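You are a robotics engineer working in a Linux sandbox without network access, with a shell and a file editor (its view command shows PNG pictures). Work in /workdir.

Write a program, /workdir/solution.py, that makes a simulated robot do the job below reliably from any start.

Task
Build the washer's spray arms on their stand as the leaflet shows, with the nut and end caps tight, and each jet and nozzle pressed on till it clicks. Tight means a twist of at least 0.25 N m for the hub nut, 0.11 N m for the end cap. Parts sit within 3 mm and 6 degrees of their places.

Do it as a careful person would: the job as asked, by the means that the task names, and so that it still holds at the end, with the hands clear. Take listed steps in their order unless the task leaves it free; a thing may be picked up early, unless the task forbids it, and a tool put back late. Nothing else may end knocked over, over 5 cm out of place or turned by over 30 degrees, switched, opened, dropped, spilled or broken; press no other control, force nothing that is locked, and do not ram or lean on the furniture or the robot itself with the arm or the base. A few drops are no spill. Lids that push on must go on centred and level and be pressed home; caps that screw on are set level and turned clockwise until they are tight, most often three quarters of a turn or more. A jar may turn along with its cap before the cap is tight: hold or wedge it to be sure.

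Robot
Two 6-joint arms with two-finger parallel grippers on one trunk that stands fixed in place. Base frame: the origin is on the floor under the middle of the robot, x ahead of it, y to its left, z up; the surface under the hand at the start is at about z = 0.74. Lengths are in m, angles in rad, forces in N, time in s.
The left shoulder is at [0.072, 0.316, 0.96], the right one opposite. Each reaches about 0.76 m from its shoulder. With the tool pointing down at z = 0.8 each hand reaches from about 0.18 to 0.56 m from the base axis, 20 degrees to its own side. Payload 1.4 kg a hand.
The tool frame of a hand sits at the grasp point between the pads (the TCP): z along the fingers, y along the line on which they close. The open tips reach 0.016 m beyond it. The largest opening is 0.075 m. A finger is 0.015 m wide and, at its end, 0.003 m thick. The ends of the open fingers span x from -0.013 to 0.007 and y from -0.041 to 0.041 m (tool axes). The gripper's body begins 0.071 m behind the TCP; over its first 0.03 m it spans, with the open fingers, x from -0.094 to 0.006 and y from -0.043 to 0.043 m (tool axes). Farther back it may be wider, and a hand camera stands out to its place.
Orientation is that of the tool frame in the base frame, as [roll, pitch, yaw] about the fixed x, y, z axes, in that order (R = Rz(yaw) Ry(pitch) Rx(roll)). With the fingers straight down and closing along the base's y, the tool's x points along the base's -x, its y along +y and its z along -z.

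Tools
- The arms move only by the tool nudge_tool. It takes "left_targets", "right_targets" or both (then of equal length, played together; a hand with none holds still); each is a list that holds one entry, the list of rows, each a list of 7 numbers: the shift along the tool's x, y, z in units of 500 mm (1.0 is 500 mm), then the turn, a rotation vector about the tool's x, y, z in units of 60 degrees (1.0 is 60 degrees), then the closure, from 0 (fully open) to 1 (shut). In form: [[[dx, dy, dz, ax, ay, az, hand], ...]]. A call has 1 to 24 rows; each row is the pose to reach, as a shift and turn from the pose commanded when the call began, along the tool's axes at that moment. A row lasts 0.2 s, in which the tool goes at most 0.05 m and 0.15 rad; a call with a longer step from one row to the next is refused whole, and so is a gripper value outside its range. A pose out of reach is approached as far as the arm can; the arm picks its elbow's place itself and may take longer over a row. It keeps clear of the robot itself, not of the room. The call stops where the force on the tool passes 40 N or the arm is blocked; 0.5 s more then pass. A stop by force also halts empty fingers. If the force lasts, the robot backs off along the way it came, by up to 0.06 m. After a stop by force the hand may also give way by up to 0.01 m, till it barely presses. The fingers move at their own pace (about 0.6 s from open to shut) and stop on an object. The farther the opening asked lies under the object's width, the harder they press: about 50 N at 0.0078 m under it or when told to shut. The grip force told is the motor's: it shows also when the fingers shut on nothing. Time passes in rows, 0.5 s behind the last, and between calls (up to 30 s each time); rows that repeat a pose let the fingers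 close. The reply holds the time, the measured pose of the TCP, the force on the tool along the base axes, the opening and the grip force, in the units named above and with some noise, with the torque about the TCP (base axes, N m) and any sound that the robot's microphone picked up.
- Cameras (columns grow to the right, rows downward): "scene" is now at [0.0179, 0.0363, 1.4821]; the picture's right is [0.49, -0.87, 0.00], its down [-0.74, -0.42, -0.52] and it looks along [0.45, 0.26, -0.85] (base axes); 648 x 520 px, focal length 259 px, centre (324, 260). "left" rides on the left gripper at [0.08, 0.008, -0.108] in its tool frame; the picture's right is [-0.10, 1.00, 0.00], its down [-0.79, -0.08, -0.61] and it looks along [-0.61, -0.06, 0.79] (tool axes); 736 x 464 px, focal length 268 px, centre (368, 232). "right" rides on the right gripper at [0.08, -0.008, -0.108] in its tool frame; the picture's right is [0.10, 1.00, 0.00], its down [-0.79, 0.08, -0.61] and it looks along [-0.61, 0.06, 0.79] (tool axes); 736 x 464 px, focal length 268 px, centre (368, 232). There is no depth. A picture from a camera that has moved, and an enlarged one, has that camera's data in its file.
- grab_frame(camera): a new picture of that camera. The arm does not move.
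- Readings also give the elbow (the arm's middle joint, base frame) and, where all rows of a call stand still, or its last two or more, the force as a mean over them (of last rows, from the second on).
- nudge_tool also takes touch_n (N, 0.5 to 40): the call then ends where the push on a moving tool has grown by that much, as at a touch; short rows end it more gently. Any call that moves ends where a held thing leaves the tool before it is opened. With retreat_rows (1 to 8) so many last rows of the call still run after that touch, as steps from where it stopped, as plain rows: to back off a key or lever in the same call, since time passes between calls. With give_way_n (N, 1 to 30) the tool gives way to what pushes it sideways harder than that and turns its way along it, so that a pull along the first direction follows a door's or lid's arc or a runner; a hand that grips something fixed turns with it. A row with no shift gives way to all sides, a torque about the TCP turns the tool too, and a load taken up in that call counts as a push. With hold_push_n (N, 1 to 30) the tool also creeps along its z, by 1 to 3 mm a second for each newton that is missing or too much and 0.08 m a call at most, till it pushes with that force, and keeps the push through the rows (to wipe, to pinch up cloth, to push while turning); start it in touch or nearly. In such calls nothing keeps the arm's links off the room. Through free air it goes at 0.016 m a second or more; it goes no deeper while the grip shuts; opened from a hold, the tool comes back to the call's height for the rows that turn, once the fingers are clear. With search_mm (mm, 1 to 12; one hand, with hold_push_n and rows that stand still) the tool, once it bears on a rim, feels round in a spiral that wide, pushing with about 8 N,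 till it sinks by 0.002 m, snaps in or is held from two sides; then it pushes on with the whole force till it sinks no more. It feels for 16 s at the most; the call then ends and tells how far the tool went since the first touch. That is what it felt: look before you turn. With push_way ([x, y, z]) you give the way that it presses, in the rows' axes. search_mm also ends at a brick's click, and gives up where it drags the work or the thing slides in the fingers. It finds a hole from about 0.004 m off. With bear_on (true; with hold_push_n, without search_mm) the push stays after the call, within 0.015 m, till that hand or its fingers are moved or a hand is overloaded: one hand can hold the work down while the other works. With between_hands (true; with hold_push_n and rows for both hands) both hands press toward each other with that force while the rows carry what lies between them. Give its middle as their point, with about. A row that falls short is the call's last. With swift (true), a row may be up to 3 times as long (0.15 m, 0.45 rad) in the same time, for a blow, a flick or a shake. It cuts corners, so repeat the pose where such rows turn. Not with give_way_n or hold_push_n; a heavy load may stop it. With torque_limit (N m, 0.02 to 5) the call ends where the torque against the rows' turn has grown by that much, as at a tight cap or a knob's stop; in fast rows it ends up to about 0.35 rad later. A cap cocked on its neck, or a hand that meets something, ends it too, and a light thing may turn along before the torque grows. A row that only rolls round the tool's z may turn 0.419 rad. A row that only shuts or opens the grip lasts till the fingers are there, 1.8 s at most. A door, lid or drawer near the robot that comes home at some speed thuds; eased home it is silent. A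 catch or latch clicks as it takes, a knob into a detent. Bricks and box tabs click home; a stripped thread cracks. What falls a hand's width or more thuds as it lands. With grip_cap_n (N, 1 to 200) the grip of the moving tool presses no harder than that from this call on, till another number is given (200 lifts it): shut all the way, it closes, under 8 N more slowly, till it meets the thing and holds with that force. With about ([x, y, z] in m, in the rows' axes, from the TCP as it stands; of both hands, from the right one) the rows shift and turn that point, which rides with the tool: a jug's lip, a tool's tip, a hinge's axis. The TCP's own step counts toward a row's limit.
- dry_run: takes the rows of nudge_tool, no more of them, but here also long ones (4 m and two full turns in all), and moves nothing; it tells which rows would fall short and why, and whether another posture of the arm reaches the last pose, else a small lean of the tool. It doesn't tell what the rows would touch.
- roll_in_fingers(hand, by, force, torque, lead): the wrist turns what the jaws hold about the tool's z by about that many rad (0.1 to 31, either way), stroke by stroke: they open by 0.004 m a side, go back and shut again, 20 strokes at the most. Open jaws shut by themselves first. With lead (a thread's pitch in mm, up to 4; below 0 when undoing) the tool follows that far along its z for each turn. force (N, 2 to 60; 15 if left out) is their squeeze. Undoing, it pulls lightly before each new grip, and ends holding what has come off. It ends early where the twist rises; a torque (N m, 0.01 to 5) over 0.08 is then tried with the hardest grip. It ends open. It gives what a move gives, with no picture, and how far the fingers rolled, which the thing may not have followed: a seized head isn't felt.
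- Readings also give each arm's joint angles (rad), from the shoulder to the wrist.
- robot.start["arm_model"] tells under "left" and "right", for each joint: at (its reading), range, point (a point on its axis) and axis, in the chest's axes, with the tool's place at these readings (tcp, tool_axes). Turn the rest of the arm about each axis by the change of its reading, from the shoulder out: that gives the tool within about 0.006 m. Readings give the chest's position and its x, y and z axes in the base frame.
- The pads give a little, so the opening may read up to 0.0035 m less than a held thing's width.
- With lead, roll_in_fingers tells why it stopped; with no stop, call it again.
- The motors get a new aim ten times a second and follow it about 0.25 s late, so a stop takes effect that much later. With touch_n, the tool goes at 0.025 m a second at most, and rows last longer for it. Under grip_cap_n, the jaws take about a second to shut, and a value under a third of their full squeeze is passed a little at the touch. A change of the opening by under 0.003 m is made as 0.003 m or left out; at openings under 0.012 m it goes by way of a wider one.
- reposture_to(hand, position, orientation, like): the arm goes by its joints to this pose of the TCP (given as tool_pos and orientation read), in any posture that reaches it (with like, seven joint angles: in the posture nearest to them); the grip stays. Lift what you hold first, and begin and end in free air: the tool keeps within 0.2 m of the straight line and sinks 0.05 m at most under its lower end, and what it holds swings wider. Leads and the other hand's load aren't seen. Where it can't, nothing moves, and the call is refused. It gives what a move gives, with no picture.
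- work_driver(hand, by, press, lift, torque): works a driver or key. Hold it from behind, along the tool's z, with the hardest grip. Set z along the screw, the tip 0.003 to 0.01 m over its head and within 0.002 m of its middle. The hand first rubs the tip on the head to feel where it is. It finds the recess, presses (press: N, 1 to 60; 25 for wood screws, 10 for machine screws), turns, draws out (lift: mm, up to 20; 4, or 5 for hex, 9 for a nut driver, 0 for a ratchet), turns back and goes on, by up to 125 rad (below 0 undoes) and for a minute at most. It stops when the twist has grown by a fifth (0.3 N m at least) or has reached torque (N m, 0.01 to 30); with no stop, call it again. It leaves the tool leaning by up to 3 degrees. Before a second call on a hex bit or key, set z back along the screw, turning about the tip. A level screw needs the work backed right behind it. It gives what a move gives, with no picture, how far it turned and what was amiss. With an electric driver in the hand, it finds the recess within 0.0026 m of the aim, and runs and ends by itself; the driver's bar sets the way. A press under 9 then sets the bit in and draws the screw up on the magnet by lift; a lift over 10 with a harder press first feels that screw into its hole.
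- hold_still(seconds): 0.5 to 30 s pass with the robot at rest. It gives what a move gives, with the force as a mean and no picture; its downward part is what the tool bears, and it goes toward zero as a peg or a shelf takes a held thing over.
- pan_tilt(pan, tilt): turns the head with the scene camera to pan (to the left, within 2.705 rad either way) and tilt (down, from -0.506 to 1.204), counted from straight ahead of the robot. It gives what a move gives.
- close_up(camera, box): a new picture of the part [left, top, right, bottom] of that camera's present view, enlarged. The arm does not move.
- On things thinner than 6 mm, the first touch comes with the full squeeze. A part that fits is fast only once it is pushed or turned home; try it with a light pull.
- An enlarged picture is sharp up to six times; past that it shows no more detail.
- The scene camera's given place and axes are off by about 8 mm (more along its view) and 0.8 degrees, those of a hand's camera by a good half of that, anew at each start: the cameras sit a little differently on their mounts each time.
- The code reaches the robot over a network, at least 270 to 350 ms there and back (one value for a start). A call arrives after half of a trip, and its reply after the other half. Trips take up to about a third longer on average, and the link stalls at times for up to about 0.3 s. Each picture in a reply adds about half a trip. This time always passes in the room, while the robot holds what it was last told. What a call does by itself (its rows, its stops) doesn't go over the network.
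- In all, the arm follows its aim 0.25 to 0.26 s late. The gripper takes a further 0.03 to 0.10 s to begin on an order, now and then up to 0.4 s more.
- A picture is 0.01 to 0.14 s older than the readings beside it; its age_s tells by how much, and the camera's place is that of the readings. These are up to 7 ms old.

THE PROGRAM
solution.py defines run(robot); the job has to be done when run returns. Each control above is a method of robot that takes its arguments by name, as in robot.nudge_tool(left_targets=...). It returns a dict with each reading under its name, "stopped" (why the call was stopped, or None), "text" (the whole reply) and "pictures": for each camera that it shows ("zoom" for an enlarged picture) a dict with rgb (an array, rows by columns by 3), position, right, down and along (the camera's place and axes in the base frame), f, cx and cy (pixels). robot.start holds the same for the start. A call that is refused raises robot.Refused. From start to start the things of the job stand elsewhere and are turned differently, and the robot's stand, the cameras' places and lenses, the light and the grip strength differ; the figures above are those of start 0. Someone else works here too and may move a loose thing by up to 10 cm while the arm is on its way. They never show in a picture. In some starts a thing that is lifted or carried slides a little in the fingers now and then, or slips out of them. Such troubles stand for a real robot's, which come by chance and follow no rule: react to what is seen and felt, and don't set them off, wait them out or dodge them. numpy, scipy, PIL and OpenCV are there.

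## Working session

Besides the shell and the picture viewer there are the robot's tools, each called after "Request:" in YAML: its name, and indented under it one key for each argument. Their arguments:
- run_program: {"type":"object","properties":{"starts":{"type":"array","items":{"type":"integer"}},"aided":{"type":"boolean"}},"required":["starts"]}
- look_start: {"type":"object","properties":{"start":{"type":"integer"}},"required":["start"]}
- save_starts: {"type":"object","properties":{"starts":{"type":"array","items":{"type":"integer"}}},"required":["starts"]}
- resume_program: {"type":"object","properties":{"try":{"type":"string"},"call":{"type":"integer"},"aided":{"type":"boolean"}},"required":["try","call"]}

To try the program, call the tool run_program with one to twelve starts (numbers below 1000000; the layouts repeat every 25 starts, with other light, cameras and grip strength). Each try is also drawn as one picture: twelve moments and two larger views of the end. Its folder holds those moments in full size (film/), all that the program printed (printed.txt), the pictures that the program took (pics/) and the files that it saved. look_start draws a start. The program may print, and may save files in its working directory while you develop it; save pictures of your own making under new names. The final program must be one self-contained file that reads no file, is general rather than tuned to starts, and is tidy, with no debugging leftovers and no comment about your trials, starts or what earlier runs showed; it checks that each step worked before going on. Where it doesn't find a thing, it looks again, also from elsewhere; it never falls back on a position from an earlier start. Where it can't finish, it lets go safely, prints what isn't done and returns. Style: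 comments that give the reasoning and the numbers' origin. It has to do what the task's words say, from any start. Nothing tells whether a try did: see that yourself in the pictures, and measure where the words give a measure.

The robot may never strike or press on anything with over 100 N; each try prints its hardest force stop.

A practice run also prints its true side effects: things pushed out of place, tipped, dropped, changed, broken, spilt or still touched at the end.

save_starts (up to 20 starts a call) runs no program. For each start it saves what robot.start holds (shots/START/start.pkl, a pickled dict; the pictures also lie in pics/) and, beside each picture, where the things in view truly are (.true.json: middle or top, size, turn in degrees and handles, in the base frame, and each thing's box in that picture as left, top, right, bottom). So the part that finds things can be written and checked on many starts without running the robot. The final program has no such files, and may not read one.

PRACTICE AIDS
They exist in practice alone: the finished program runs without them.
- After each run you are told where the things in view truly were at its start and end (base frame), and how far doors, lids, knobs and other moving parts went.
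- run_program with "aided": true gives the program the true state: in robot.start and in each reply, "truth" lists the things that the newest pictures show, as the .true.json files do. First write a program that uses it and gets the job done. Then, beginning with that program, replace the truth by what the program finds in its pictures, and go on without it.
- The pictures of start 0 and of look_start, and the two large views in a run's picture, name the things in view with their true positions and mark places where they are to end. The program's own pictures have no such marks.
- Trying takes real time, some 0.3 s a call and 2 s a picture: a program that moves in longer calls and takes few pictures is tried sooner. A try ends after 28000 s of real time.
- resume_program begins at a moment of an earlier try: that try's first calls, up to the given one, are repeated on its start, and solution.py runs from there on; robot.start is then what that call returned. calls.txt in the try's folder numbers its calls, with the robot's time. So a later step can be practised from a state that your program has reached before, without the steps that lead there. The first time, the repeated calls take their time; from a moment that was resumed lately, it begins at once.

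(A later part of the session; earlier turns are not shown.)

```bash
cd /workdir/src; cat a_geo.py d_arm.py
```

```text
import itertools

import cv2
import numpy as np
from scipy.spatial import ConvexHull
from scipy.spatial.transform import Rotation

MM, DEG = 1e-3, np.pi / 180
UP = np.array([0., 0., 1.])
TABLE = 0.74


class Trouble(Exception):
    """A step did not work out; the caller looks again and retries, or gives up."""


class OutOfReach(Trouble):
    """No hand can close on a part where it lies."""


# ---------------------------------------------------------------- geometry

def turn(axis, angle):
    """Rotation matrices about x, y or z (0, 1, 2); the angle may be an array."""
    i, j = (axis + 1) % 3, (axis + 2) % 3
    R = np.zeros(np.shape(angle) + (3, 3))
    R[..., axis, axis] = 1
    R[..., i, i] = R[..., j, j] = np.cos(angle)
    R[..., j, i] = np.sin(angle)
    R[..., i, j] = -np.sin(angle)
    return R


def rx(angle): return turn(0, angle)
def ry(angle): return turn(1, angle)
def rz(angle): return turn(2, angle)
def rotm(vector): return Rotation.from_rotvec(vector).as_matrix()
def rotvec(R): return Rotation.from_matrix(R).as_rotvec()
def norm(v): return np.linalg.norm(v, axis=-1)
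def unit(v): return v / np.maximum(norm(v), 1e-12)[..., None]
def angle_between(a, b): return np.arccos(np.clip(np.sum(unit(a) * unit(b), -1), -1, 1))
def heading_of(v): return np.arctan2(v[..., 1], v[..., 0])


def pose(R=np.eye(3), p=(0, 0, 0)):
    """4 x 4 poses from rotations and positions, which may be stacks."""
    T = np.zeros(np.broadcast_shapes(np.shape(R)[:-2], np.shape(p)[:-1]) + (4, 4))
    T[..., :3, :3], T[..., :3, 3], T[..., 3, 3] = R, p, 1
    return T


def inv(T):
    R = np.swapaxes(T[..., :3, :3], -1, -2)
    return pose(R, -(R @ T[..., :3, 3:])[..., 0])


def apply(T, X):
    """Points carried by one pose, or rows of points by a stack of poses."""
    origin = T[:3, 3] if T.ndim == 2 else T[..., None, :3, 3]
    return np.asarray(X) @ np.swapaxes(T[..., :3, :3], -1, -2) + origin


def shift(T, d): return pose(T[..., :3, :3], T[..., :3, 3] + d)
def moved(T, x): return pose(rotm(x[3:]) @ T[:3, :3], T[:3, 3] + x[:3])
def diff(T, T0): return np.r_[T[:3, 3] - T0[:3, 3], rotvec(T[:3, :3] @ T0[:3, :3].T)]
def blend(A, B, s): return moved(A, s * diff(B, A))


def steps(A, B, length, angle):
    """Poses from behind A up to B, in steps no longer than these."""
    d = diff(B, A)
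    n = int(max(norm(d[:3]) / length, norm(d[3:]) / angle)) + 1
    return [moved(A, d * (i + 1) / n) for i in range(n)]


def stiffness(R, shifts, turns):
    """Weight matrix of a pose that is known to these spreads along the axes R."""
    W = np.kron(np.eye(2), R)
    return W @ np.diag(np.r_[np.ones(3) * shifts, np.ones(3) * turns] ** -2.) @ W.T

from c_parts import *
# ---------------------------------------------------------------- the arms
# Link lengths and ranges are those of robot.start["arm_model"]. Angles are kept in one
# convention for both arms: yaw, shoulder, elbow, wrist pitch, wrist yaw, roll.

SIDES = {'left': 1, 'right': -1}
UPPER_ARM, FOREARM, KINK = 0.264, np.hypot(0.245, 0.06), np.arctan2(0.06, 0.245)
LOWEST = np.array([-2.583, -1.536, 0.035, -1.536, -1.536, -2.059])
HIGHEST = np.array([3.019, 2.059, 3.054, 1.536, 1.536, 2.059])


def shoulder(side):
    return np.array([0.06, 0.3 * side, 0.96])


def forward(side, q):
    """The tool's pose by the drawing, with a point on each joint's axis and these axes."""
    R, p, points, axes = np.eye(3), shoulder(side), [], []
    for link, axis, angle in (((0, 0, 0), 2, q[0]), ((0.02, 0, 0), 1, q[1]),
                              ((0, 0, UPPER_ARM), 1, q[2] - np.pi / 2), ((0.245, 0, 0.06), 1, q[3]),
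                              ((0.074, 0, 0), 2, -q[4]), ((0, 0, 0), 0, q[5])):
        p = p + R @ link
        points.append(p)
        axes.append(R[:, axis])
        R = R @ turn(axis, angle)
    axes[4] = -axes[4]
    return pose(R @ ry(np.pi / 2), p + R @ [0.1663, 0, -0.044]), np.array(points), np.array(axes)


def inverse(side, T):
    """Joint angles for a pose or a stack of poses; NaN where the arm is too short."""
    R = T[..., :3, :3]
    wrist = T[..., :3, 3] - 0.1663 * R[..., 2] - 0.044 * R[..., 0] - shoulder(side)
    yaw = heading_of(wrist)
    M = rz(-yaw) @ R @ ry(-np.pi / 2)
    swing, pitch = -np.arcsin(np.clip(M[..., 1, 0], -1, 1)), np.arctan2(-M[..., 2, 0], M[..., 0, 0])
    N = rz(swing) @ ry(-pitch) @ M
    r, z = norm(wrist[..., :2]) - 0.02 - 0.074 * np.cos(pitch), wrist[..., 2] + 0.074 * np.sin(pitch)
    cos = (r * r + z * z - UPPER_ARM ** 2 - FOREARM ** 2) / (2 * UPPER_ARM * FOREARM)
    bend = np.where(np.abs(cos) <= 1, np.arccos(np.clip(cos, -1, 1)), np.nan)
    lean = np.arctan2(r, z) - np.arctan2(FOREARM * np.sin(bend), UPPER_ARM + FOREARM * np.cos(bend))
    return np.stack([yaw, lean, bend + KINK, pitch - lean - bend - KINK + np.pi / 2, swing,
                     np.arctan2(N[..., 2, 1], N[..., 1, 1])], -1)


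def leeway(side, q):
    """The angle left to the nearest stop, or to a straight elbow."""
    u = q * [-side, 1, 1, 1, 1, 1]
    left = np.minimum(np.minimum(u - LOWEST, HIGHEST - u).min(-1), q[..., 2] - KINK)
    return np.nan_to_num(left, nan=-1.)


def jacobian(side, q, point):
    _, points, axes = forward(side, q)
    return np.vstack([np.cross(axes, point - points).T, axes.T])


def weight_torques(side, q):
    """Rough torques of the links' own weight; the joints sag and rub in proportion."""
    T, P, axes = forward(side, q)
    torque = np.zeros(6)
    for middle, kg, n in (((P[1] + P[2]) / 2, 1.5, 2), ((P[2] + P[3]) / 2, 1., 3), (P[4], 0.6, 4),
                          (apply(T, [-0.04, 0, -0.1]), 0.8, 6)):
        torque[:n] += np.sum(axes[:n] * np.cross(middle - P[:n], -9.81 * kg * UP), 1)
    return torque


def pointing(heading, tilt=0.):
    """The tool's axes with the fingers `tilt` out from straight down toward `heading`.
    They close across the heading, and the camera is on the side they come from."""
    return rz(heading) @ ry(-np.asarray(tilt)) @ np.diag([-1., 1, -1])


# A finger from its tip to its root: z, its span in x, its thickness (mm, tool axes).
FINGER = ((16, -7, 7, 3), (-20, -40, 7.5, 9), (-62, -100, 8, 22))
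TIP = np.array([0, 0, 0.016])
OPEN = 0.075


def finger_shapes(width, margin=1.5):
    return [Solid(np.array([[x, side * (width / MM / 2 + y), z + margin] for z, back, front, thick in FINGER
                            for x in (back - margin, front + margin) for y in (-margin / 3, thick + margin)]) * MM)
            for side in (1, -1)]


class Arm:
    """One arm. `q` holds the motors' readings, `T` the tool's true pose as calibrated."""

    # What parts the readings from the truth, and the spread expected of each: joint offsets,
    # the camera's mount, the arm's mount, sag per N m, and backlash.
    OFFSET, MOUNT, BASE, SAG, BACKLASH = (slice(6 * i, 6 * i + 6) for i in range(5))
    SPREAD = np.r_[[.035] * 6, .005, .004, .006, [.006] * 3, [.01] * 3, .012, .012, 1e-4,
                   1e-5, .001, .001, [.005] * 3, [.001] * 6]
    USUAL = np.r_[np.zeros(24), np.array([.14, 0, 0, .08, .15, .1]) * DEG]
    # A moving joint trails its command by about this much, because of its friction, and
    # comes to rest at random within about SCATTER of that.
    TRAIL = np.array([.45, .7, 1.05, 1.35, .95, .7]) * DEG
    TRAIL_PER_NM = np.array([0, .09, 0, 0, 0, 0]) * DEG
    STIFFNESS = np.array([80, 80, 80, 20, 10, 10])      # N m a rad, from force and lag under load
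    SCATTER = np.array([.12, .35, .3, .4, .2, .2]) * DEG

    def __init__(self, robot, hand):
        self.robot, self.hand, self.side = robot, hand, SIDES[hand]
        self.errors, self.sightings = self.USUAL.copy(), []
        self.friction = np.array([[1, 1.12, 1.15, 1, 1, 1], [1, 0.87, 0.82, 1, 1, 1]])     # backward, forward
        self.q, self.play = inverse(self.side, self.reading(robot.start)), np.zeros(6)
        self.mount = inv(self.reading(robot.start)) @ camera_pose(robot.start['pictures'][hand])
        self.whole = robot.start['pictures'][hand]
        self.closure, self.held, self.parked, self.other, self.clicks = 0., None, False, None, 0
        self.twisted = False        # whether the last stop came from a torque limit
        self.take(robot.start)
        self.restate()

    def reading(self, reply):
        R = Rotation.from_euler('xyz', reply[self.hand + '_orientation']).as_matrix()
        return pose(R, reply[self.hand + '_tool_pos'])

    def note_pose(self, T):
        q = inverse(self.side, T)
        if not np.isnan(q).any():
            # Each gear lies on the side of its backlash that it was last driven to.
            self.q, self.play = q, np.clip(self.play + (q - self.q) / (0.15 * DEG), -1, 1)

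    def take(self, reply):
        self.reply, self.width = reply, reply[self.hand + '_grip_width']
        self.clicks += 'snap' in reply['text'] or 'click' in reply['text']
        self.note_pose(self.reading(reply))
        return reply

    def call(self, name, **arguments):
        return self.take(getattr(self.robot, name)(**arguments))

    # -- readings and truth

    def twist(self, q, play):
        e = self.errors
        return e[self.OFFSET] + e[self.SAG] * weight_torques(self.side, q) - e[self.BACKLASH] * play

    @property
    def base(self):
        centre = pose(p=shoulder(self.side))
        return moved(centre, self.errors[self.BASE]) @ inv(centre)

    @property
    def lens(self):
        return moved(self.mount, self.errors[self.MOUNT])

    def true_pose(self, q, play):
        return self.base @ forward(self.side, q + self.twist(q, play))[0]

    @property
    def T(self):
        return self.true_pose(self.q, self.play)

    def levers(self, point):
        """The Jacobian at a point that is given in the tool's axes."""
        q = self.q + self.twist(self.q, self.play)
        return jacobian(self.side, q, apply(forward(self.side, q)[0], point))

    def roughly(self, T):
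        """Motor angles for a stack of true poses, leaving out sag and backlash."""
        return inverse(self.side, inv(self.base) @ T) - self.errors[self.OFFSET]

    def angles(self, T):
        q = self.roughly(T)
        if leeway(self.side, q) < 0.02:
            raise Trouble('out of reach')
        play = np.clip(self.play + (q - self.q) / (0.3 * DEG), -1, 1)
        return q + self.errors[self.OFFSET] - self.twist(q, play)

    # -- moving

    def restate(self, q=None):
        """Rows count from the last command, which no reply tells; this sets it anew."""
        self.aim = self.q if q is None else q
        self.command = forward(self.side, self.aim)[0]
        self.call('reposture_to', hand=self.hand, position=self.command[:3, 3].tolist(),
                  orientation=Rotation.from_matrix(self.command[:3, :3]).as_euler('xyz').tolist(),
                  like=list(self.reply[self.hand + '_joint angles']))

    def relax(self):
        """Takes back a command that lies beyond what the hand touches."""
        here = forward(self.side, self.q)[0]
        self.rows(steps(self.command, here, 0.015, 0.1) + [here])

    def rows(self, poses, **options):
        """Plays commanded poses. Gives whether they all ran."""
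        for i in range(0, len(poses), 24):
            offsets = [diff(inv(self.command) @ P, np.eye(4)) for P in poses[i:i + 24]]
            table = [[*(d[:3] / 0.5).tolist(), *(d[3:] / (60 * DEG)).tolist(), self.closure] for d in offsets]
            reply = self.call('nudge_tool', **{self.hand + '_targets': [table]}, **options)
            self.command = poses[i:i + 24][-1]
            self.aim = inverse(self.side, self.command)
            if reply['stopped'] or 'out of reach' in reply['text']:
                self.twisted = 'torque' in (reply['stopped'] or '')
                self.restate()
                return False
        return True

    def trail(self, q, way):
        friction = np.where(way > 0, self.friction[1], self.friction[0])
        return friction * (self.TRAIL + self.TRAIL_PER_NM * np.abs(weight_torques(self.side, q)))

    def droop(self, q):
        """How much the joints give under the held part's weight."""
        if self.held is None or not self.held.kind.kg:
            return 0
        return jacobian(self.side, q, forward(self.side, q)[0][:3, 3])[2] * 9.81 * self.held.kind.kg / self.STIFFNESS

    def follow(self, path, rest=2, **stop):
        """Leads the motors through these angles. Each command runs ahead of a moving joint by
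        as much as friction holds it back; on a short way, by as much as it does already."""
        start, lag = self.q, self.aim - self.q - self.droop(self.q)
        at, reversed_at, lead, poses = start, start, lag, [self.command]
        for q in path:
            moves, way = np.abs(q - at) > 0.12 * DEG, np.sign(q - at)
            trail = self.trail(q, way)
            taut = (np.abs(q - start) < 3.5 * DEG) & (way * lag > 0.7 * trail)
            reversed_at = np.where(moves & (way * lead < 0), at, reversed_at)
            lead, at = np.where(moves, np.where(taut, lag, way * trail), lead), np.where(moves, q, at)
            aim = at + lead + self.droop(q)
            aim[2] = max(aim[2], KINK + 2 * DEG)
            poses += steps(poses[-1], forward(self.side, aim)[0], 0.049, 0.147)
        if not self.rows(poses[1:] + poses[-1:] * rest, **stop):
            if stop and self.twisted:
                return False
            raise Trouble('the %s arm was stopped on its way' % self.hand)
        TRAILS.append((self.side, start, at, lead, self.q, len(poses), path[-3:], self.held and self.held.kind.name))  #DBG
        # Friction differs from arm to arm; each long move tells a little more of it.
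        felt = np.clip(np.sign(lead) * (at + lead - self.q) / self.trail(at, lead), 0.5, 1.5)
        self.friction *= np.where((np.abs(at - reversed_at) > 3 * DEG) & [lead < 0, lead > 0], felt, 1) ** 0.08
        return True

    def strain(self, goal):
        """A short move under load: the command stays as far ahead as the load has made it."""
        command = forward(self.side, self.angles(goal) + self.aim - self.q)[0]
        if not self.rows(steps(self.command, command, 0.012, 0.06) + [command]):
            raise Trouble('the %s arm was stopped under its load' % self.hand)

    def sweep(self, start, end):
        """Angles evenly from start to end, as far apart as one row can go."""
        for n in itertools.count(1):
            path = np.linspace(start, end, n + 1)
            P = np.array([forward(self.side, q)[0] for q in path])
            E = inv(P[:-1]) @ P[1:]
            if norm(E[:, :3, 3]).max() < 0.046 and norm(rotvec(E[:, :3, :3])).max() < 0.138:
                return list(path[1:])

    def line(self, *goals, step=0.015, rest=2):
        """Straight from pose to pose."""
        poses = [self.T]
        for goal in goals:
            poses += steps(poses[-1], goal, step, 5 * step)
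        self.follow([self.angles(P) for P in poses[1:]], rest)

    def dip(self, goal, point, tries=2):
        """Takes a point of the tool to its height in `goal` by the shoulder alone: however that
        joint sticks and slips, the point keeps to one arc. Gives how much too high it ends."""
        for _ in range(tries):
            high = (apply(self.T, point) - apply(goal, point))[2]
            if abs(high) < 1.2 * MM:
                break
            change = np.eye(6)[1] * high / -self.levers(point)[2, 1]
            self.follow(self.q + change * np.linspace(0, 1, 2 + int(abs(high) / 0.003))[1:, None])
            say('      dip', round(high / MM, 1), '->', mmdeg(apply(self.T, point) - apply(goal, point)), self.reply[self.hand + '_force'])  #DBG
        return (apply(self.T, point) - apply(goal, point))[2]

    def settle(self, goal, point, within, free_spin=False, tries=4):
        """Brings a point of the tool on to the arc along which `dip` takes it to its place in
        `goal`. A joint that starts to move jumps and stops a little at random, so only the
        fewest and finest that will do are used. A lean of 1 degree counts like 0.35 mm; a round
        part may spin almost freely."""
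        weight = np.r_[1, 1, 0, np.array([0.35, 0.35, 0.15 if free_spin else 0.6]) * MM / DEG]
        for left in range(tries, -1, -1):
            T, J = self.T, self.levers(point)
            along_arc = weight[:, None] * (np.eye(6) - np.outer(J[:, 1] / J[2, 1], np.eye(6)[2]))
            miss = along_arc @ np.r_[apply(goal, point) - apply(T, point), diff(goal, T)[3:] * (1, 1, not free_spin)]
            J, best, change = along_arc @ J, 0.8 * norm(miss) ** 2, None
            for used in map(np.array, itertools.product((False, True), repeat=6)):
                if used.any() and not used[1]:
                    d = np.zeros(6)
                    d[used] = np.linalg.lstsq(J[:, used], miss, rcond=0.01)[0]
                    d = np.sign(d) * np.maximum(np.abs(d), 1.1 * self.SCATTER)
                    cost = norm(J @ d - miss) ** 2 + np.sum((J * (self.SCATTER + 0.05 * np.abs(d)))[:, used] ** 2)
                    if cost < best:
                        best, change = cost, d
            if norm(miss) < within or change is None or not left:
                say('      settled', mmdeg(miss / np.where(weight, weight, 1)), 'high', mmdeg(apply(T, point) - apply(goal, point))[2])  #DBG
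                return
            slack = self.errors[self.BACKLASH] * (np.sign(change) - self.play) * (change != 0)
            self.follow([self.q + change + slack])
            say('      settle', mmdeg(miss / np.where(weight, weight, 1)), (change / DEG).round(2))  #DBG

    def poise(self, goal, point, within, free_spin=False):
        """Settles a few millimetres over the goal, ready to dip."""
        high = lambda: (apply(self.T, point) - apply(goal, point))[2]
        for _ in range(2):
            if not 0.0025 < high() < 0.009:
                self.dip(shift(goal, 0.005 * UP), point, 1)
            self.settle(goal, point, within, free_spin)
            if 0.001 < high() < 0.013:
                break

    def bear(self, newtons, point):
        """Presses straight down at this point. The joints are springs, so each is commanded ahead
        by its share of the force's torque, and by its friction."""
        torque = -newtons * self.levers(point)[2]
        ahead = torque / self.STIFFNESS
        rub = np.sign(ahead) * np.minimum(2 * np.abs(ahead), self.trail(self.q, ahead))
        command = forward(self.side, self.q + ahead + rub)[0]
        return self.rows(steps(self.command, command, 0.008, 0.05) + [command] * 2)

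    def jaws(self, width, **options):
        self.closure = float(np.clip(1 - width / OPEN, 0, 1))
        self.rows([self.command], **options)

    # -- seeing

    def look(self, X=None, span=None, hiders=()):
        """A picture, enlarged so that it is `span` high at the point X."""
        box = None
        if X is not None:
            c = apply(inv(self.T @ self.lens), X)
            f, centre = self.whole['f'], (self.whole['cx'], self.whole['cy'])
            box = zoom_box(self.whole, c[:2] / c[2] * f + centre, span / c[2] * f)
        picture = snapshot(self.robot, self.hand, box)
        self.note_pose(camera_pose(picture) @ inv(self.mount))
        return View.of(picture, self.T @ self.lens, [(finger_shapes(self.width), self.T), *hiders])


def zoom_box(whole, middle, height):
    """A box of the whole picture's proportions; enlarging past six times brings nothing."""
    size = np.array(np.shape(whole['rgb'])[1::-1])
    half = size / 2 * np.clip(height / size[1], 1 / 5.8, 1)
    middle = np.clip(middle, half, size - half)
    return [int(round(b)) for b in (*(middle - half), *(middle + half))]


def snapshot(robot, camera, box=None):
    if box is None:
        return robot.grab_frame(camera=camera)['pictures'][camera]
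    return robot.close_up(camera=camera, box=box)['pictures']['zoom']
```

```bash
cd /workdir/src; cat e_plan.py f_cal.py
```

```text
from d_arm import *
# ---------------------------------------------------------------- room for the hand

CELL, CORNER, CELLS = 0.002, np.array([-0.3, -1.0]), (700, 1100)
FRONT = 0.165       # of the robot's own body, which overhangs the table up to z = 0.885
TRUNK = ([block(-35, 0, 200, 470, 145)], pose(p=TABLE * UP))


def cells(X):
    return (np.asarray(X)[..., :2] - CORNER) / CELL


class Relief:
    """The height of everything on the table, as a map. All of it stands on the table, so a
    hand that is clear somewhere can also get there from straight above."""

    MARGINS = (0.002, 0.006, 0.012, 0.024)

    def __init__(self, fixed, things):
        self.heights = fixed.copy()
        for shape, T in things:
            for piece in shape:
                if isinstance(piece, Solid):
                    X = apply(T, piece.points)
                    corners = cv2.convexHull(np.rint(cells(X)[:, ::-1]).astype(np.int32))
                    u, v, w, h = cv2.boundingRect(corners)
                    window = self.heights[max(v, 0):v + h, max(u, 0):u + w]
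                    layer = cv2.fillConvexPoly(np.zeros_like(window), corners - [max(u, 0), max(v, 0)],
                                               float(X[:, 2].max())) if window.size else 0
                    np.maximum(window, layer, out=window)
        self.widened = {None: self.heights}

    def height(self, X, margin=None):
        """The highest thing within MARGINS[margin] of each point."""
        if margin not in self.widened:
            size = 2 * round(self.MARGINS[margin] / CELL) + 1
            self.widened[margin] = cv2.dilate(self.heights, cv2.getStructuringElement(cv2.MORPH_ELLIPSE, (size, size)))
        i, j = np.moveaxis(np.clip(np.rint(cells(X)).astype(int), 0, np.array(CELLS) - 1), -1, 0)
        return self.widened[margin][i, j]

    def gap(self, X, margin):
        """The least height of each row of points over it."""
        return (X[..., 2] - self.height(X, margin)).min(-1)


def finger_points(shut, wide):
    """Points on the fingers' edges while they go from wide to shut: near the tips, and above."""
    points = []
    for z in (16, 11, 5, -2, -10, -20, -31, -42, -52, -62):
        back, front, thick = (np.interp(-z, [-f[0] for f in FINGER], [f[k] for f in FINGER]) for k in (1, 2, 3))
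        points += [(x, side * y, z) for x in (back, front) + ((0,) if z == 16 else ()) for side in (1, -1)
                   for y in (shut / MM / 2 + 2, wide / MM / 2 + thick)]
    points = np.array(points) * MM
    return points[points[:, 2] > 0], points[points[:, 2] < 0]


# The palm, the camera on its bar, and the wrist motors, in the tool's axes.
BODY = np.array([(x, y, -68) for x in (-95, -70, -45, -22, 0) for y in (-42, -21, 0, 21, 42)]
                + [(x, y, z) for x, z in ((101, -127), (83, -107), (73, -125)) for y in (-22, 0, 22)]
                + [(x, 0, -120) for x in (15, 35, 55)]
                + [(-44 + 62 * np.cos(a), 62 * np.sin(a), z) for z in (-160, -200)
                   for a in np.arange(12) * np.pi / 6]) * MM


def forearm_points(side, q):
    """Points along the underside of the arm, from the elbow to the wrist."""
    lean, slope = q[..., 1, None], (q[..., 1] + q[..., 2] - KINK)[..., None]
    along = np.linspace(0, FOREARM, 8)
    r = 0.02 + UPPER_ARM * np.sin(lean) + along * np.sin(slope)
    z = UPPER_ARM * np.cos(lean) + along * np.cos(slope) - 0.06
    return np.stack([r * np.cos(q[..., :1]), r * np.sin(q[..., :1]), z], -1) + shoulder(side)


def effort(arm, T, relief, shut, wide, upright=True):
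    """How awkward each of these poses is for the arm: infinite if out of reach or blocked,
    else growing as the joints near their stops or the hand nears something."""
    q = arm.roughly(T)
    room = leeway(arm.side, q)
    cost = np.full(len(T), np.inf)
    k = room > 0.1
    T, q, room = T[k], q[k], room[k]
    tips, fingers = (apply(T, points) for points in finger_points(shut, wide))
    body = np.concatenate([apply(T, BODY), forearm_points(arm.side, q)], 1)
    # The tips may brush what the part stands on; the rest has to stay above everything.
    blocked = (relief.gap(tips, 0) < -2.2 * MM) | (relief.gap(fingers, 0) < 2 * MM) | (relief.gap(body, 2) < 2 * MM)
    near = (1.0 * (relief.gap(tips, 1) < -2.2 * MM) + 1.0 * (relief.gap(fingers, 1) < 4 * MM)
            + 0.3 * (relief.gap(fingers, 2) < 4 * MM) + 0.7 * (relief.gap(body, 3) < 10 * MM))
    cost[k] = np.where(blocked, np.inf, 0.2 / room + near + 3 * upright * T[:, 2, 1] ** 2)
    return cost


def in_sight(relief, eyes, X):
    """Whether nothing stands between each eye and the point X."""
    rays = unit(eyes - X)[:, None] * np.arange(0.03, 0.13, 0.004)[:, None]
    return relief.gap(X + rays, 1) > 0


def raised(arm, T, by):
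    """The pose that much higher, drawn in toward the shoulder as far as the reach demands."""
    inward = unit((shoulder(arm.side) - T[:3, 3]) * [1, 1, 0])
    options = shift(T, by * (UP + np.linspace(0, 1, 11)[:, None] * inward))
    room = leeway(arm.side, arm.roughly(options))
    enough = room >= min(0.15, leeway(arm.side, arm.roughly(T)), room.max()) - 1e-9
    return options[np.argmax(enough)]


def within_reach(arm, T):
    """A pose at the very end of the reach, drawn in by the few millimetres that it may be beyond."""
    options = shift(T, np.arange(9)[:, None] * MM * unit((shoulder(arm.side) - T[:3, 3]) * [1, 1, 0]))
    return options[np.argmax(leeway(arm.side, arm.roughly(options)) > 0.06)]


def travel(arm, goal, relief, rest=2):
    """Up, across by the joints, and down; as low as is safe, so that a part that slips out
    does not fall far."""
    hand = np.vstack(finger_points(arm.width, arm.width) + (BODY,))
    load = np.zeros((0, 3)) if arm.held is None else apply(arm.held.grip, arm.held.kind.skin)
    start, base, twist = arm.T, arm.base, arm.twist(arm.q, 0)
    lifts = (0, 0.02, 0.04, 0.07, 0.1, 0.14, 0.19)
    for up, down in sorted(itertools.product(lifts, lifts), key=sum):
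        a, b = raised(arm, start, up), raised(arm, goal, down)
        ends = arm.roughly(np.array([a, b]))
        if leeway(arm.side, ends).min() < 0.02:
            continue
        way = np.linspace(*ends, 4 + int(np.abs(ends[1] - ends[0]).max() / 0.03))
        T = base @ np.array([forward(arm.side, q + twist)[0] for q in way])
        points = np.concatenate([apply(T, np.vstack([hand, load])), forearm_points(arm.side, way)], 1)
        if relief.gap(points, 3).min() > 0.012:
            rise = [arm.angles(P) for P in steps(start, a, 0.03, 0.1)] if up else [arm.q]
            sink = [arm.angles(P) for P in [b] + (steps(b, goal, 0.025, 0.1) if down else [])]
            # The arm runs a quarter second late, so it waits a row at each corner.
            corner = lambda q, lift: [q] * (2 if lift else 1)
            path = rise + corner(rise[-1], up) + arm.sweep(rise[-1], sink[0]) + corner(sink[0], down) + sink[1:]
            return arm.follow(path, rest)
    raise Trouble('no free way for the %s arm' % arm.hand)


# ---------------------------------------------------------------- grips

TILTS = np.arange(-180, 180, 5) * DEG


def grip_pose(kind, tilt):
    """The tool in the part's frame, `tilt` off its axis. The pads are to cover as much of that
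    axis as they can while the corners of the tips, 7 mm to each side, keep off whatever the
    part may stand or lie on."""
    sin, cos = np.sin(tilt), np.cos(tilt)
    height = kind.bite + 7 * MM * abs(sin)
    height = kind.height / 2 if abs(cos) < 0.2 else height if cos > 0 else kind.height - height
    deep = np.sign(sin) * min(6.5 * MM * abs(sin) ** 1.5, kind.radius - 1.5 * MM - 7 * MM * abs(cos))
    R = pointing(0, tilt)
    return pose(R, [deep, 0, height] - R @ TIP)


def opening(kind, roomy):
    return min(kind.width + (0.018 if roomy else 0.009), OPEN)


def spin_level(T):
    """A round part turned about its axis so that its y is level."""
    z = T[:3, 2]
    y = unit(np.cross(UP, z)) if norm(z[:2]) > 1e-3 else np.array([0., 1, 0])
    return pose(np.c_[np.cross(y, z), y, z], T[:3, 3])


def stances(arm, kind, T, relief, extra=None):
    """For each tilt of the grip: the least effort of holding the part where it is at T, the
    tool's pose for it, and whether the fingers may open wide there."""
    turns = np.arange(0, 360, 15) * DEG if kind.round else np.array([0, np.pi])
    grips = np.array([grip_pose(kind, tilt) for tilt in TILTS])
    P = (spin_level(T) if kind.round else T) @ pose(rz(turns))[None] @ grips[:, None]
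    cost = np.full((2,) + P.shape[:2], np.inf)
    k = (P[..., 2, 2] < -np.cos(66 * DEG)) & (np.abs(P[..., 2, 1]) < (0.5 if kind.round else 0.8))
    k &= (np.abs(TILTS) <= kind.most_tilt + 1e-6)[:, None]
    if k.any():
        more = 0 if extra is None else extra(arm, P[k])
        for roomy in (0, 1):
            cost[roomy][k] = effort(arm, P[k], relief, kind.width, opening(kind, roomy)) + more + 0.6 * (1 - roomy)
    spin, rows = cost.min(0).argmin(1), np.arange(len(TILTS))
    return cost.min(0)[rows, spin], P[rows, spin], cost[:, rows, spin].argmin(0)


def viewpoints(arm, X, relief, distance=0.2):
    """Poses from which the hand's camera sees X past the fingertips, the best first."""
    toward = heading_of(X - shoulder(arm.side))
    heading, tilt, far = (a.ravel() for a in np.meshgrid(np.arange(-90, 91, 15) * DEG, np.arange(-15, 50, 10) * DEG,
                                                         distance * np.array([1, 1.2, 1.5, 2])))
    R = pointing(toward + heading, tilt)
    sight = R @ arm.lens[:3, :3] @ unit(np.array([0, -0.36, 1]))
    T = pose(R, X - sight * far[:, None] - R @ arm.lens[:3, 3])
    cost = effort(arm, T, relief, OPEN, OPEN) + 3 * far / distance + 3 * sight[:, 2] + 0.2 * np.abs(heading)
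    cost += 3 * np.maximum(0, 0.35 - angle_between(sight, -UP))      # a slant shows which end is up
    low = relief.gap(apply(T, np.vstack(finger_points(OPEN, OPEN) + (BODY,))), 3) < 0.025
    cost[low | ~in_sight(relief, apply(T, [arm.lens[:3, 3]])[:, 0], X)] = np.inf
    return [T[i] for i in np.argsort(cost) if np.isfinite(cost[i])]

from e_plan import *
# ---------------------------------------------------------------- calibration

def sight_stand(view, T, reach, swing):
    """The stand's pose in this view, if it is within `reach` and the angle `swing` of T, and the
    weight matrix of that pose; None if it is not seen well."""
    plate, grain = STAND.shape[:1], 2 * MM if reach > 0.02 else MM
    search = Search(view.patch(T[:3, 3], 0.14 + reach, grain), BLUE)
    turns = np.arange(-(swing // (3 * DEG)), swing / (3 * DEG)) * 3 * DEG
    tries = [search.best(plate, moved(T, np.r_[view.T[:3, 2] * d, UP * a]), reach)
             for a in turns for d in ((-0.02, 0, 0.02) if reach > 0.04 else (0,))]
    T0 = T  #DBG
    T = expected = max(tries, key=lambda t: t[0])[1]
    prior = stiffness(np.eye(3), 0.02, 0.06)
    T = refine([view], plate, T, expected, prior, grain * np.array([6, 4, 2.5, 1.5]), BLUE)[0]
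    T, share, H = refine([view], STAND.shape, T, expected, prior, [0.003, 0.002, 0.0015], count=400)
    say('   stand', mmdeg(diff(T, T0)), round(share, 2))  #DBG
    return (T, H) if share > 0.65 else None


def fit_errors(arm):
    """The arm's errors under which all its sightings of the stand agree."""
    for tolerance in (1e4, 100, 30, 30):
        H = np.diag(arm.SPREAD ** -2.)
        pull = H @ (arm.USUAL - arm.errors)
        for q, play, stand, relative, W in arm.sightings:
            tool = arm.true_pose(q, play)
            camera, at = tool @ arm.lens, stand[:3, 3]
            rigid = lambda R, centre: np.block([[R, np.cross(R.T, at - centre).T], [0 * R, R]])
            Jq = jacobian(arm.side, q + arm.twist(q, play), apply(inv(arm.base), at))
            J = W @ np.c_[Jq, rigid(tool[:3, :3], camera[:3, 3]), rigid(np.eye(3), shoulder(arm.side)),
                          Jq * weight_torques(arm.side, q), -Jq * play]
            miss = W @ diff(stand, camera @ relative)
            w = 1 / (1 + miss @ miss / tolerance)
            H += w * J.T @ J
            pull += w * J.T @ miss
        arm.errors += np.linalg.solve(H, pull)


def calibration_postures(arm, X, relief, count):
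    """Postures as unlike each other as can be, from which the camera has X clear of the fingers."""
    n = 20000
    draw = np.random.default_rng(0).uniform
    toward, reach = heading_of(X - shoulder(arm.side)) + draw(-0.9, 0.9, n), draw(0.2, 0.62, n)
    place = shoulder(arm.side) + np.c_[reach * np.cos(toward), reach * np.sin(toward), draw(-0.04, 0.04, n)]
    T = pose(pointing(toward + draw(-0.5, 0.5, n), draw(-20, 50, n) * DEG) @ rz(draw(-100, 100, n) * DEG), place)
    c = (inv(T @ arm.lens) @ np.r_[X, 1])[:, :3]
    near = max(0.42, norm(X - shoulder(arm.side)) - 0.2)
    T = T[(c[:, 2] > 0.15) & (norm(c) < near) & (np.abs(c[:, 0] / c[:, 2]) < 0.7) & (np.abs(c[:, 1] / c[:, 2] + 0.42) < 0.16)]
    q = arm.roughly(T)
    high = relief.gap(apply(T, np.vstack(finger_points(OPEN, OPEN) + (BODY,))), 3) > 0.04
    q = q[high & (leeway(arm.side, q) > 0.25)]
    if len(q) < count:
        raise Trouble('the %s hand cannot get a view of the stand' % arm.hand)
    chosen = [q[norm(q - q.mean(0)).argmin()]]
    while len(chosen) < count:
        chosen.append(q[norm(q[:, None] - chosen).min(1).argmax()])
    tour = [chosen.pop(0)]
    while chosen:
        tour.append(chosen.pop(int(norm(np.array(chosen) - tour[-1]).argmin())))
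    return tour


def calibrate(arm, stand, relief):
    """The readings are some degrees off. Pictures of the stand from unlike postures tell how."""
    for q in calibration_postures(arm, stand[:3, 3], relief, 10):
        travel(arm, arm.true_pose(q, 0), relief, rest=3)
        view = arm.look(stand[:3, 3] + 0.03 * UP, 0.45 if len(arm.sightings) < 3 else 0.26)
        seen = sight_stand(view, stand, *((0.07, 10 * DEG) if len(arm.sightings) < 5 else (0.02, DEG)))
        if seen:
            # Beyond the picture's own error, a posture repeats to about 0.4 mm and 0.1 degrees.
            spread = np.linalg.inv(seen[1]) + np.diag([0.4 * MM] * 3 + [0.1 * DEG] * 3) ** 2
            arm.sightings.append((arm.q, arm.play, stand, inv(view.T) @ seen[0], np.linalg.inv(np.linalg.cholesky(spread))))
            fit_errors(arm)
    say('calibrated', arm.hand, (arm.errors[:6] / DEG).round(1), mmdeg(arm.errors[6:12]), mmdeg(arm.errors[12:18]), (arm.errors[18:] / DEG).round(2))  #DBG
    if len(arm.sightings) < 5:
        raise Trouble('the %s hand did not find the stand' % arm.hand)
```

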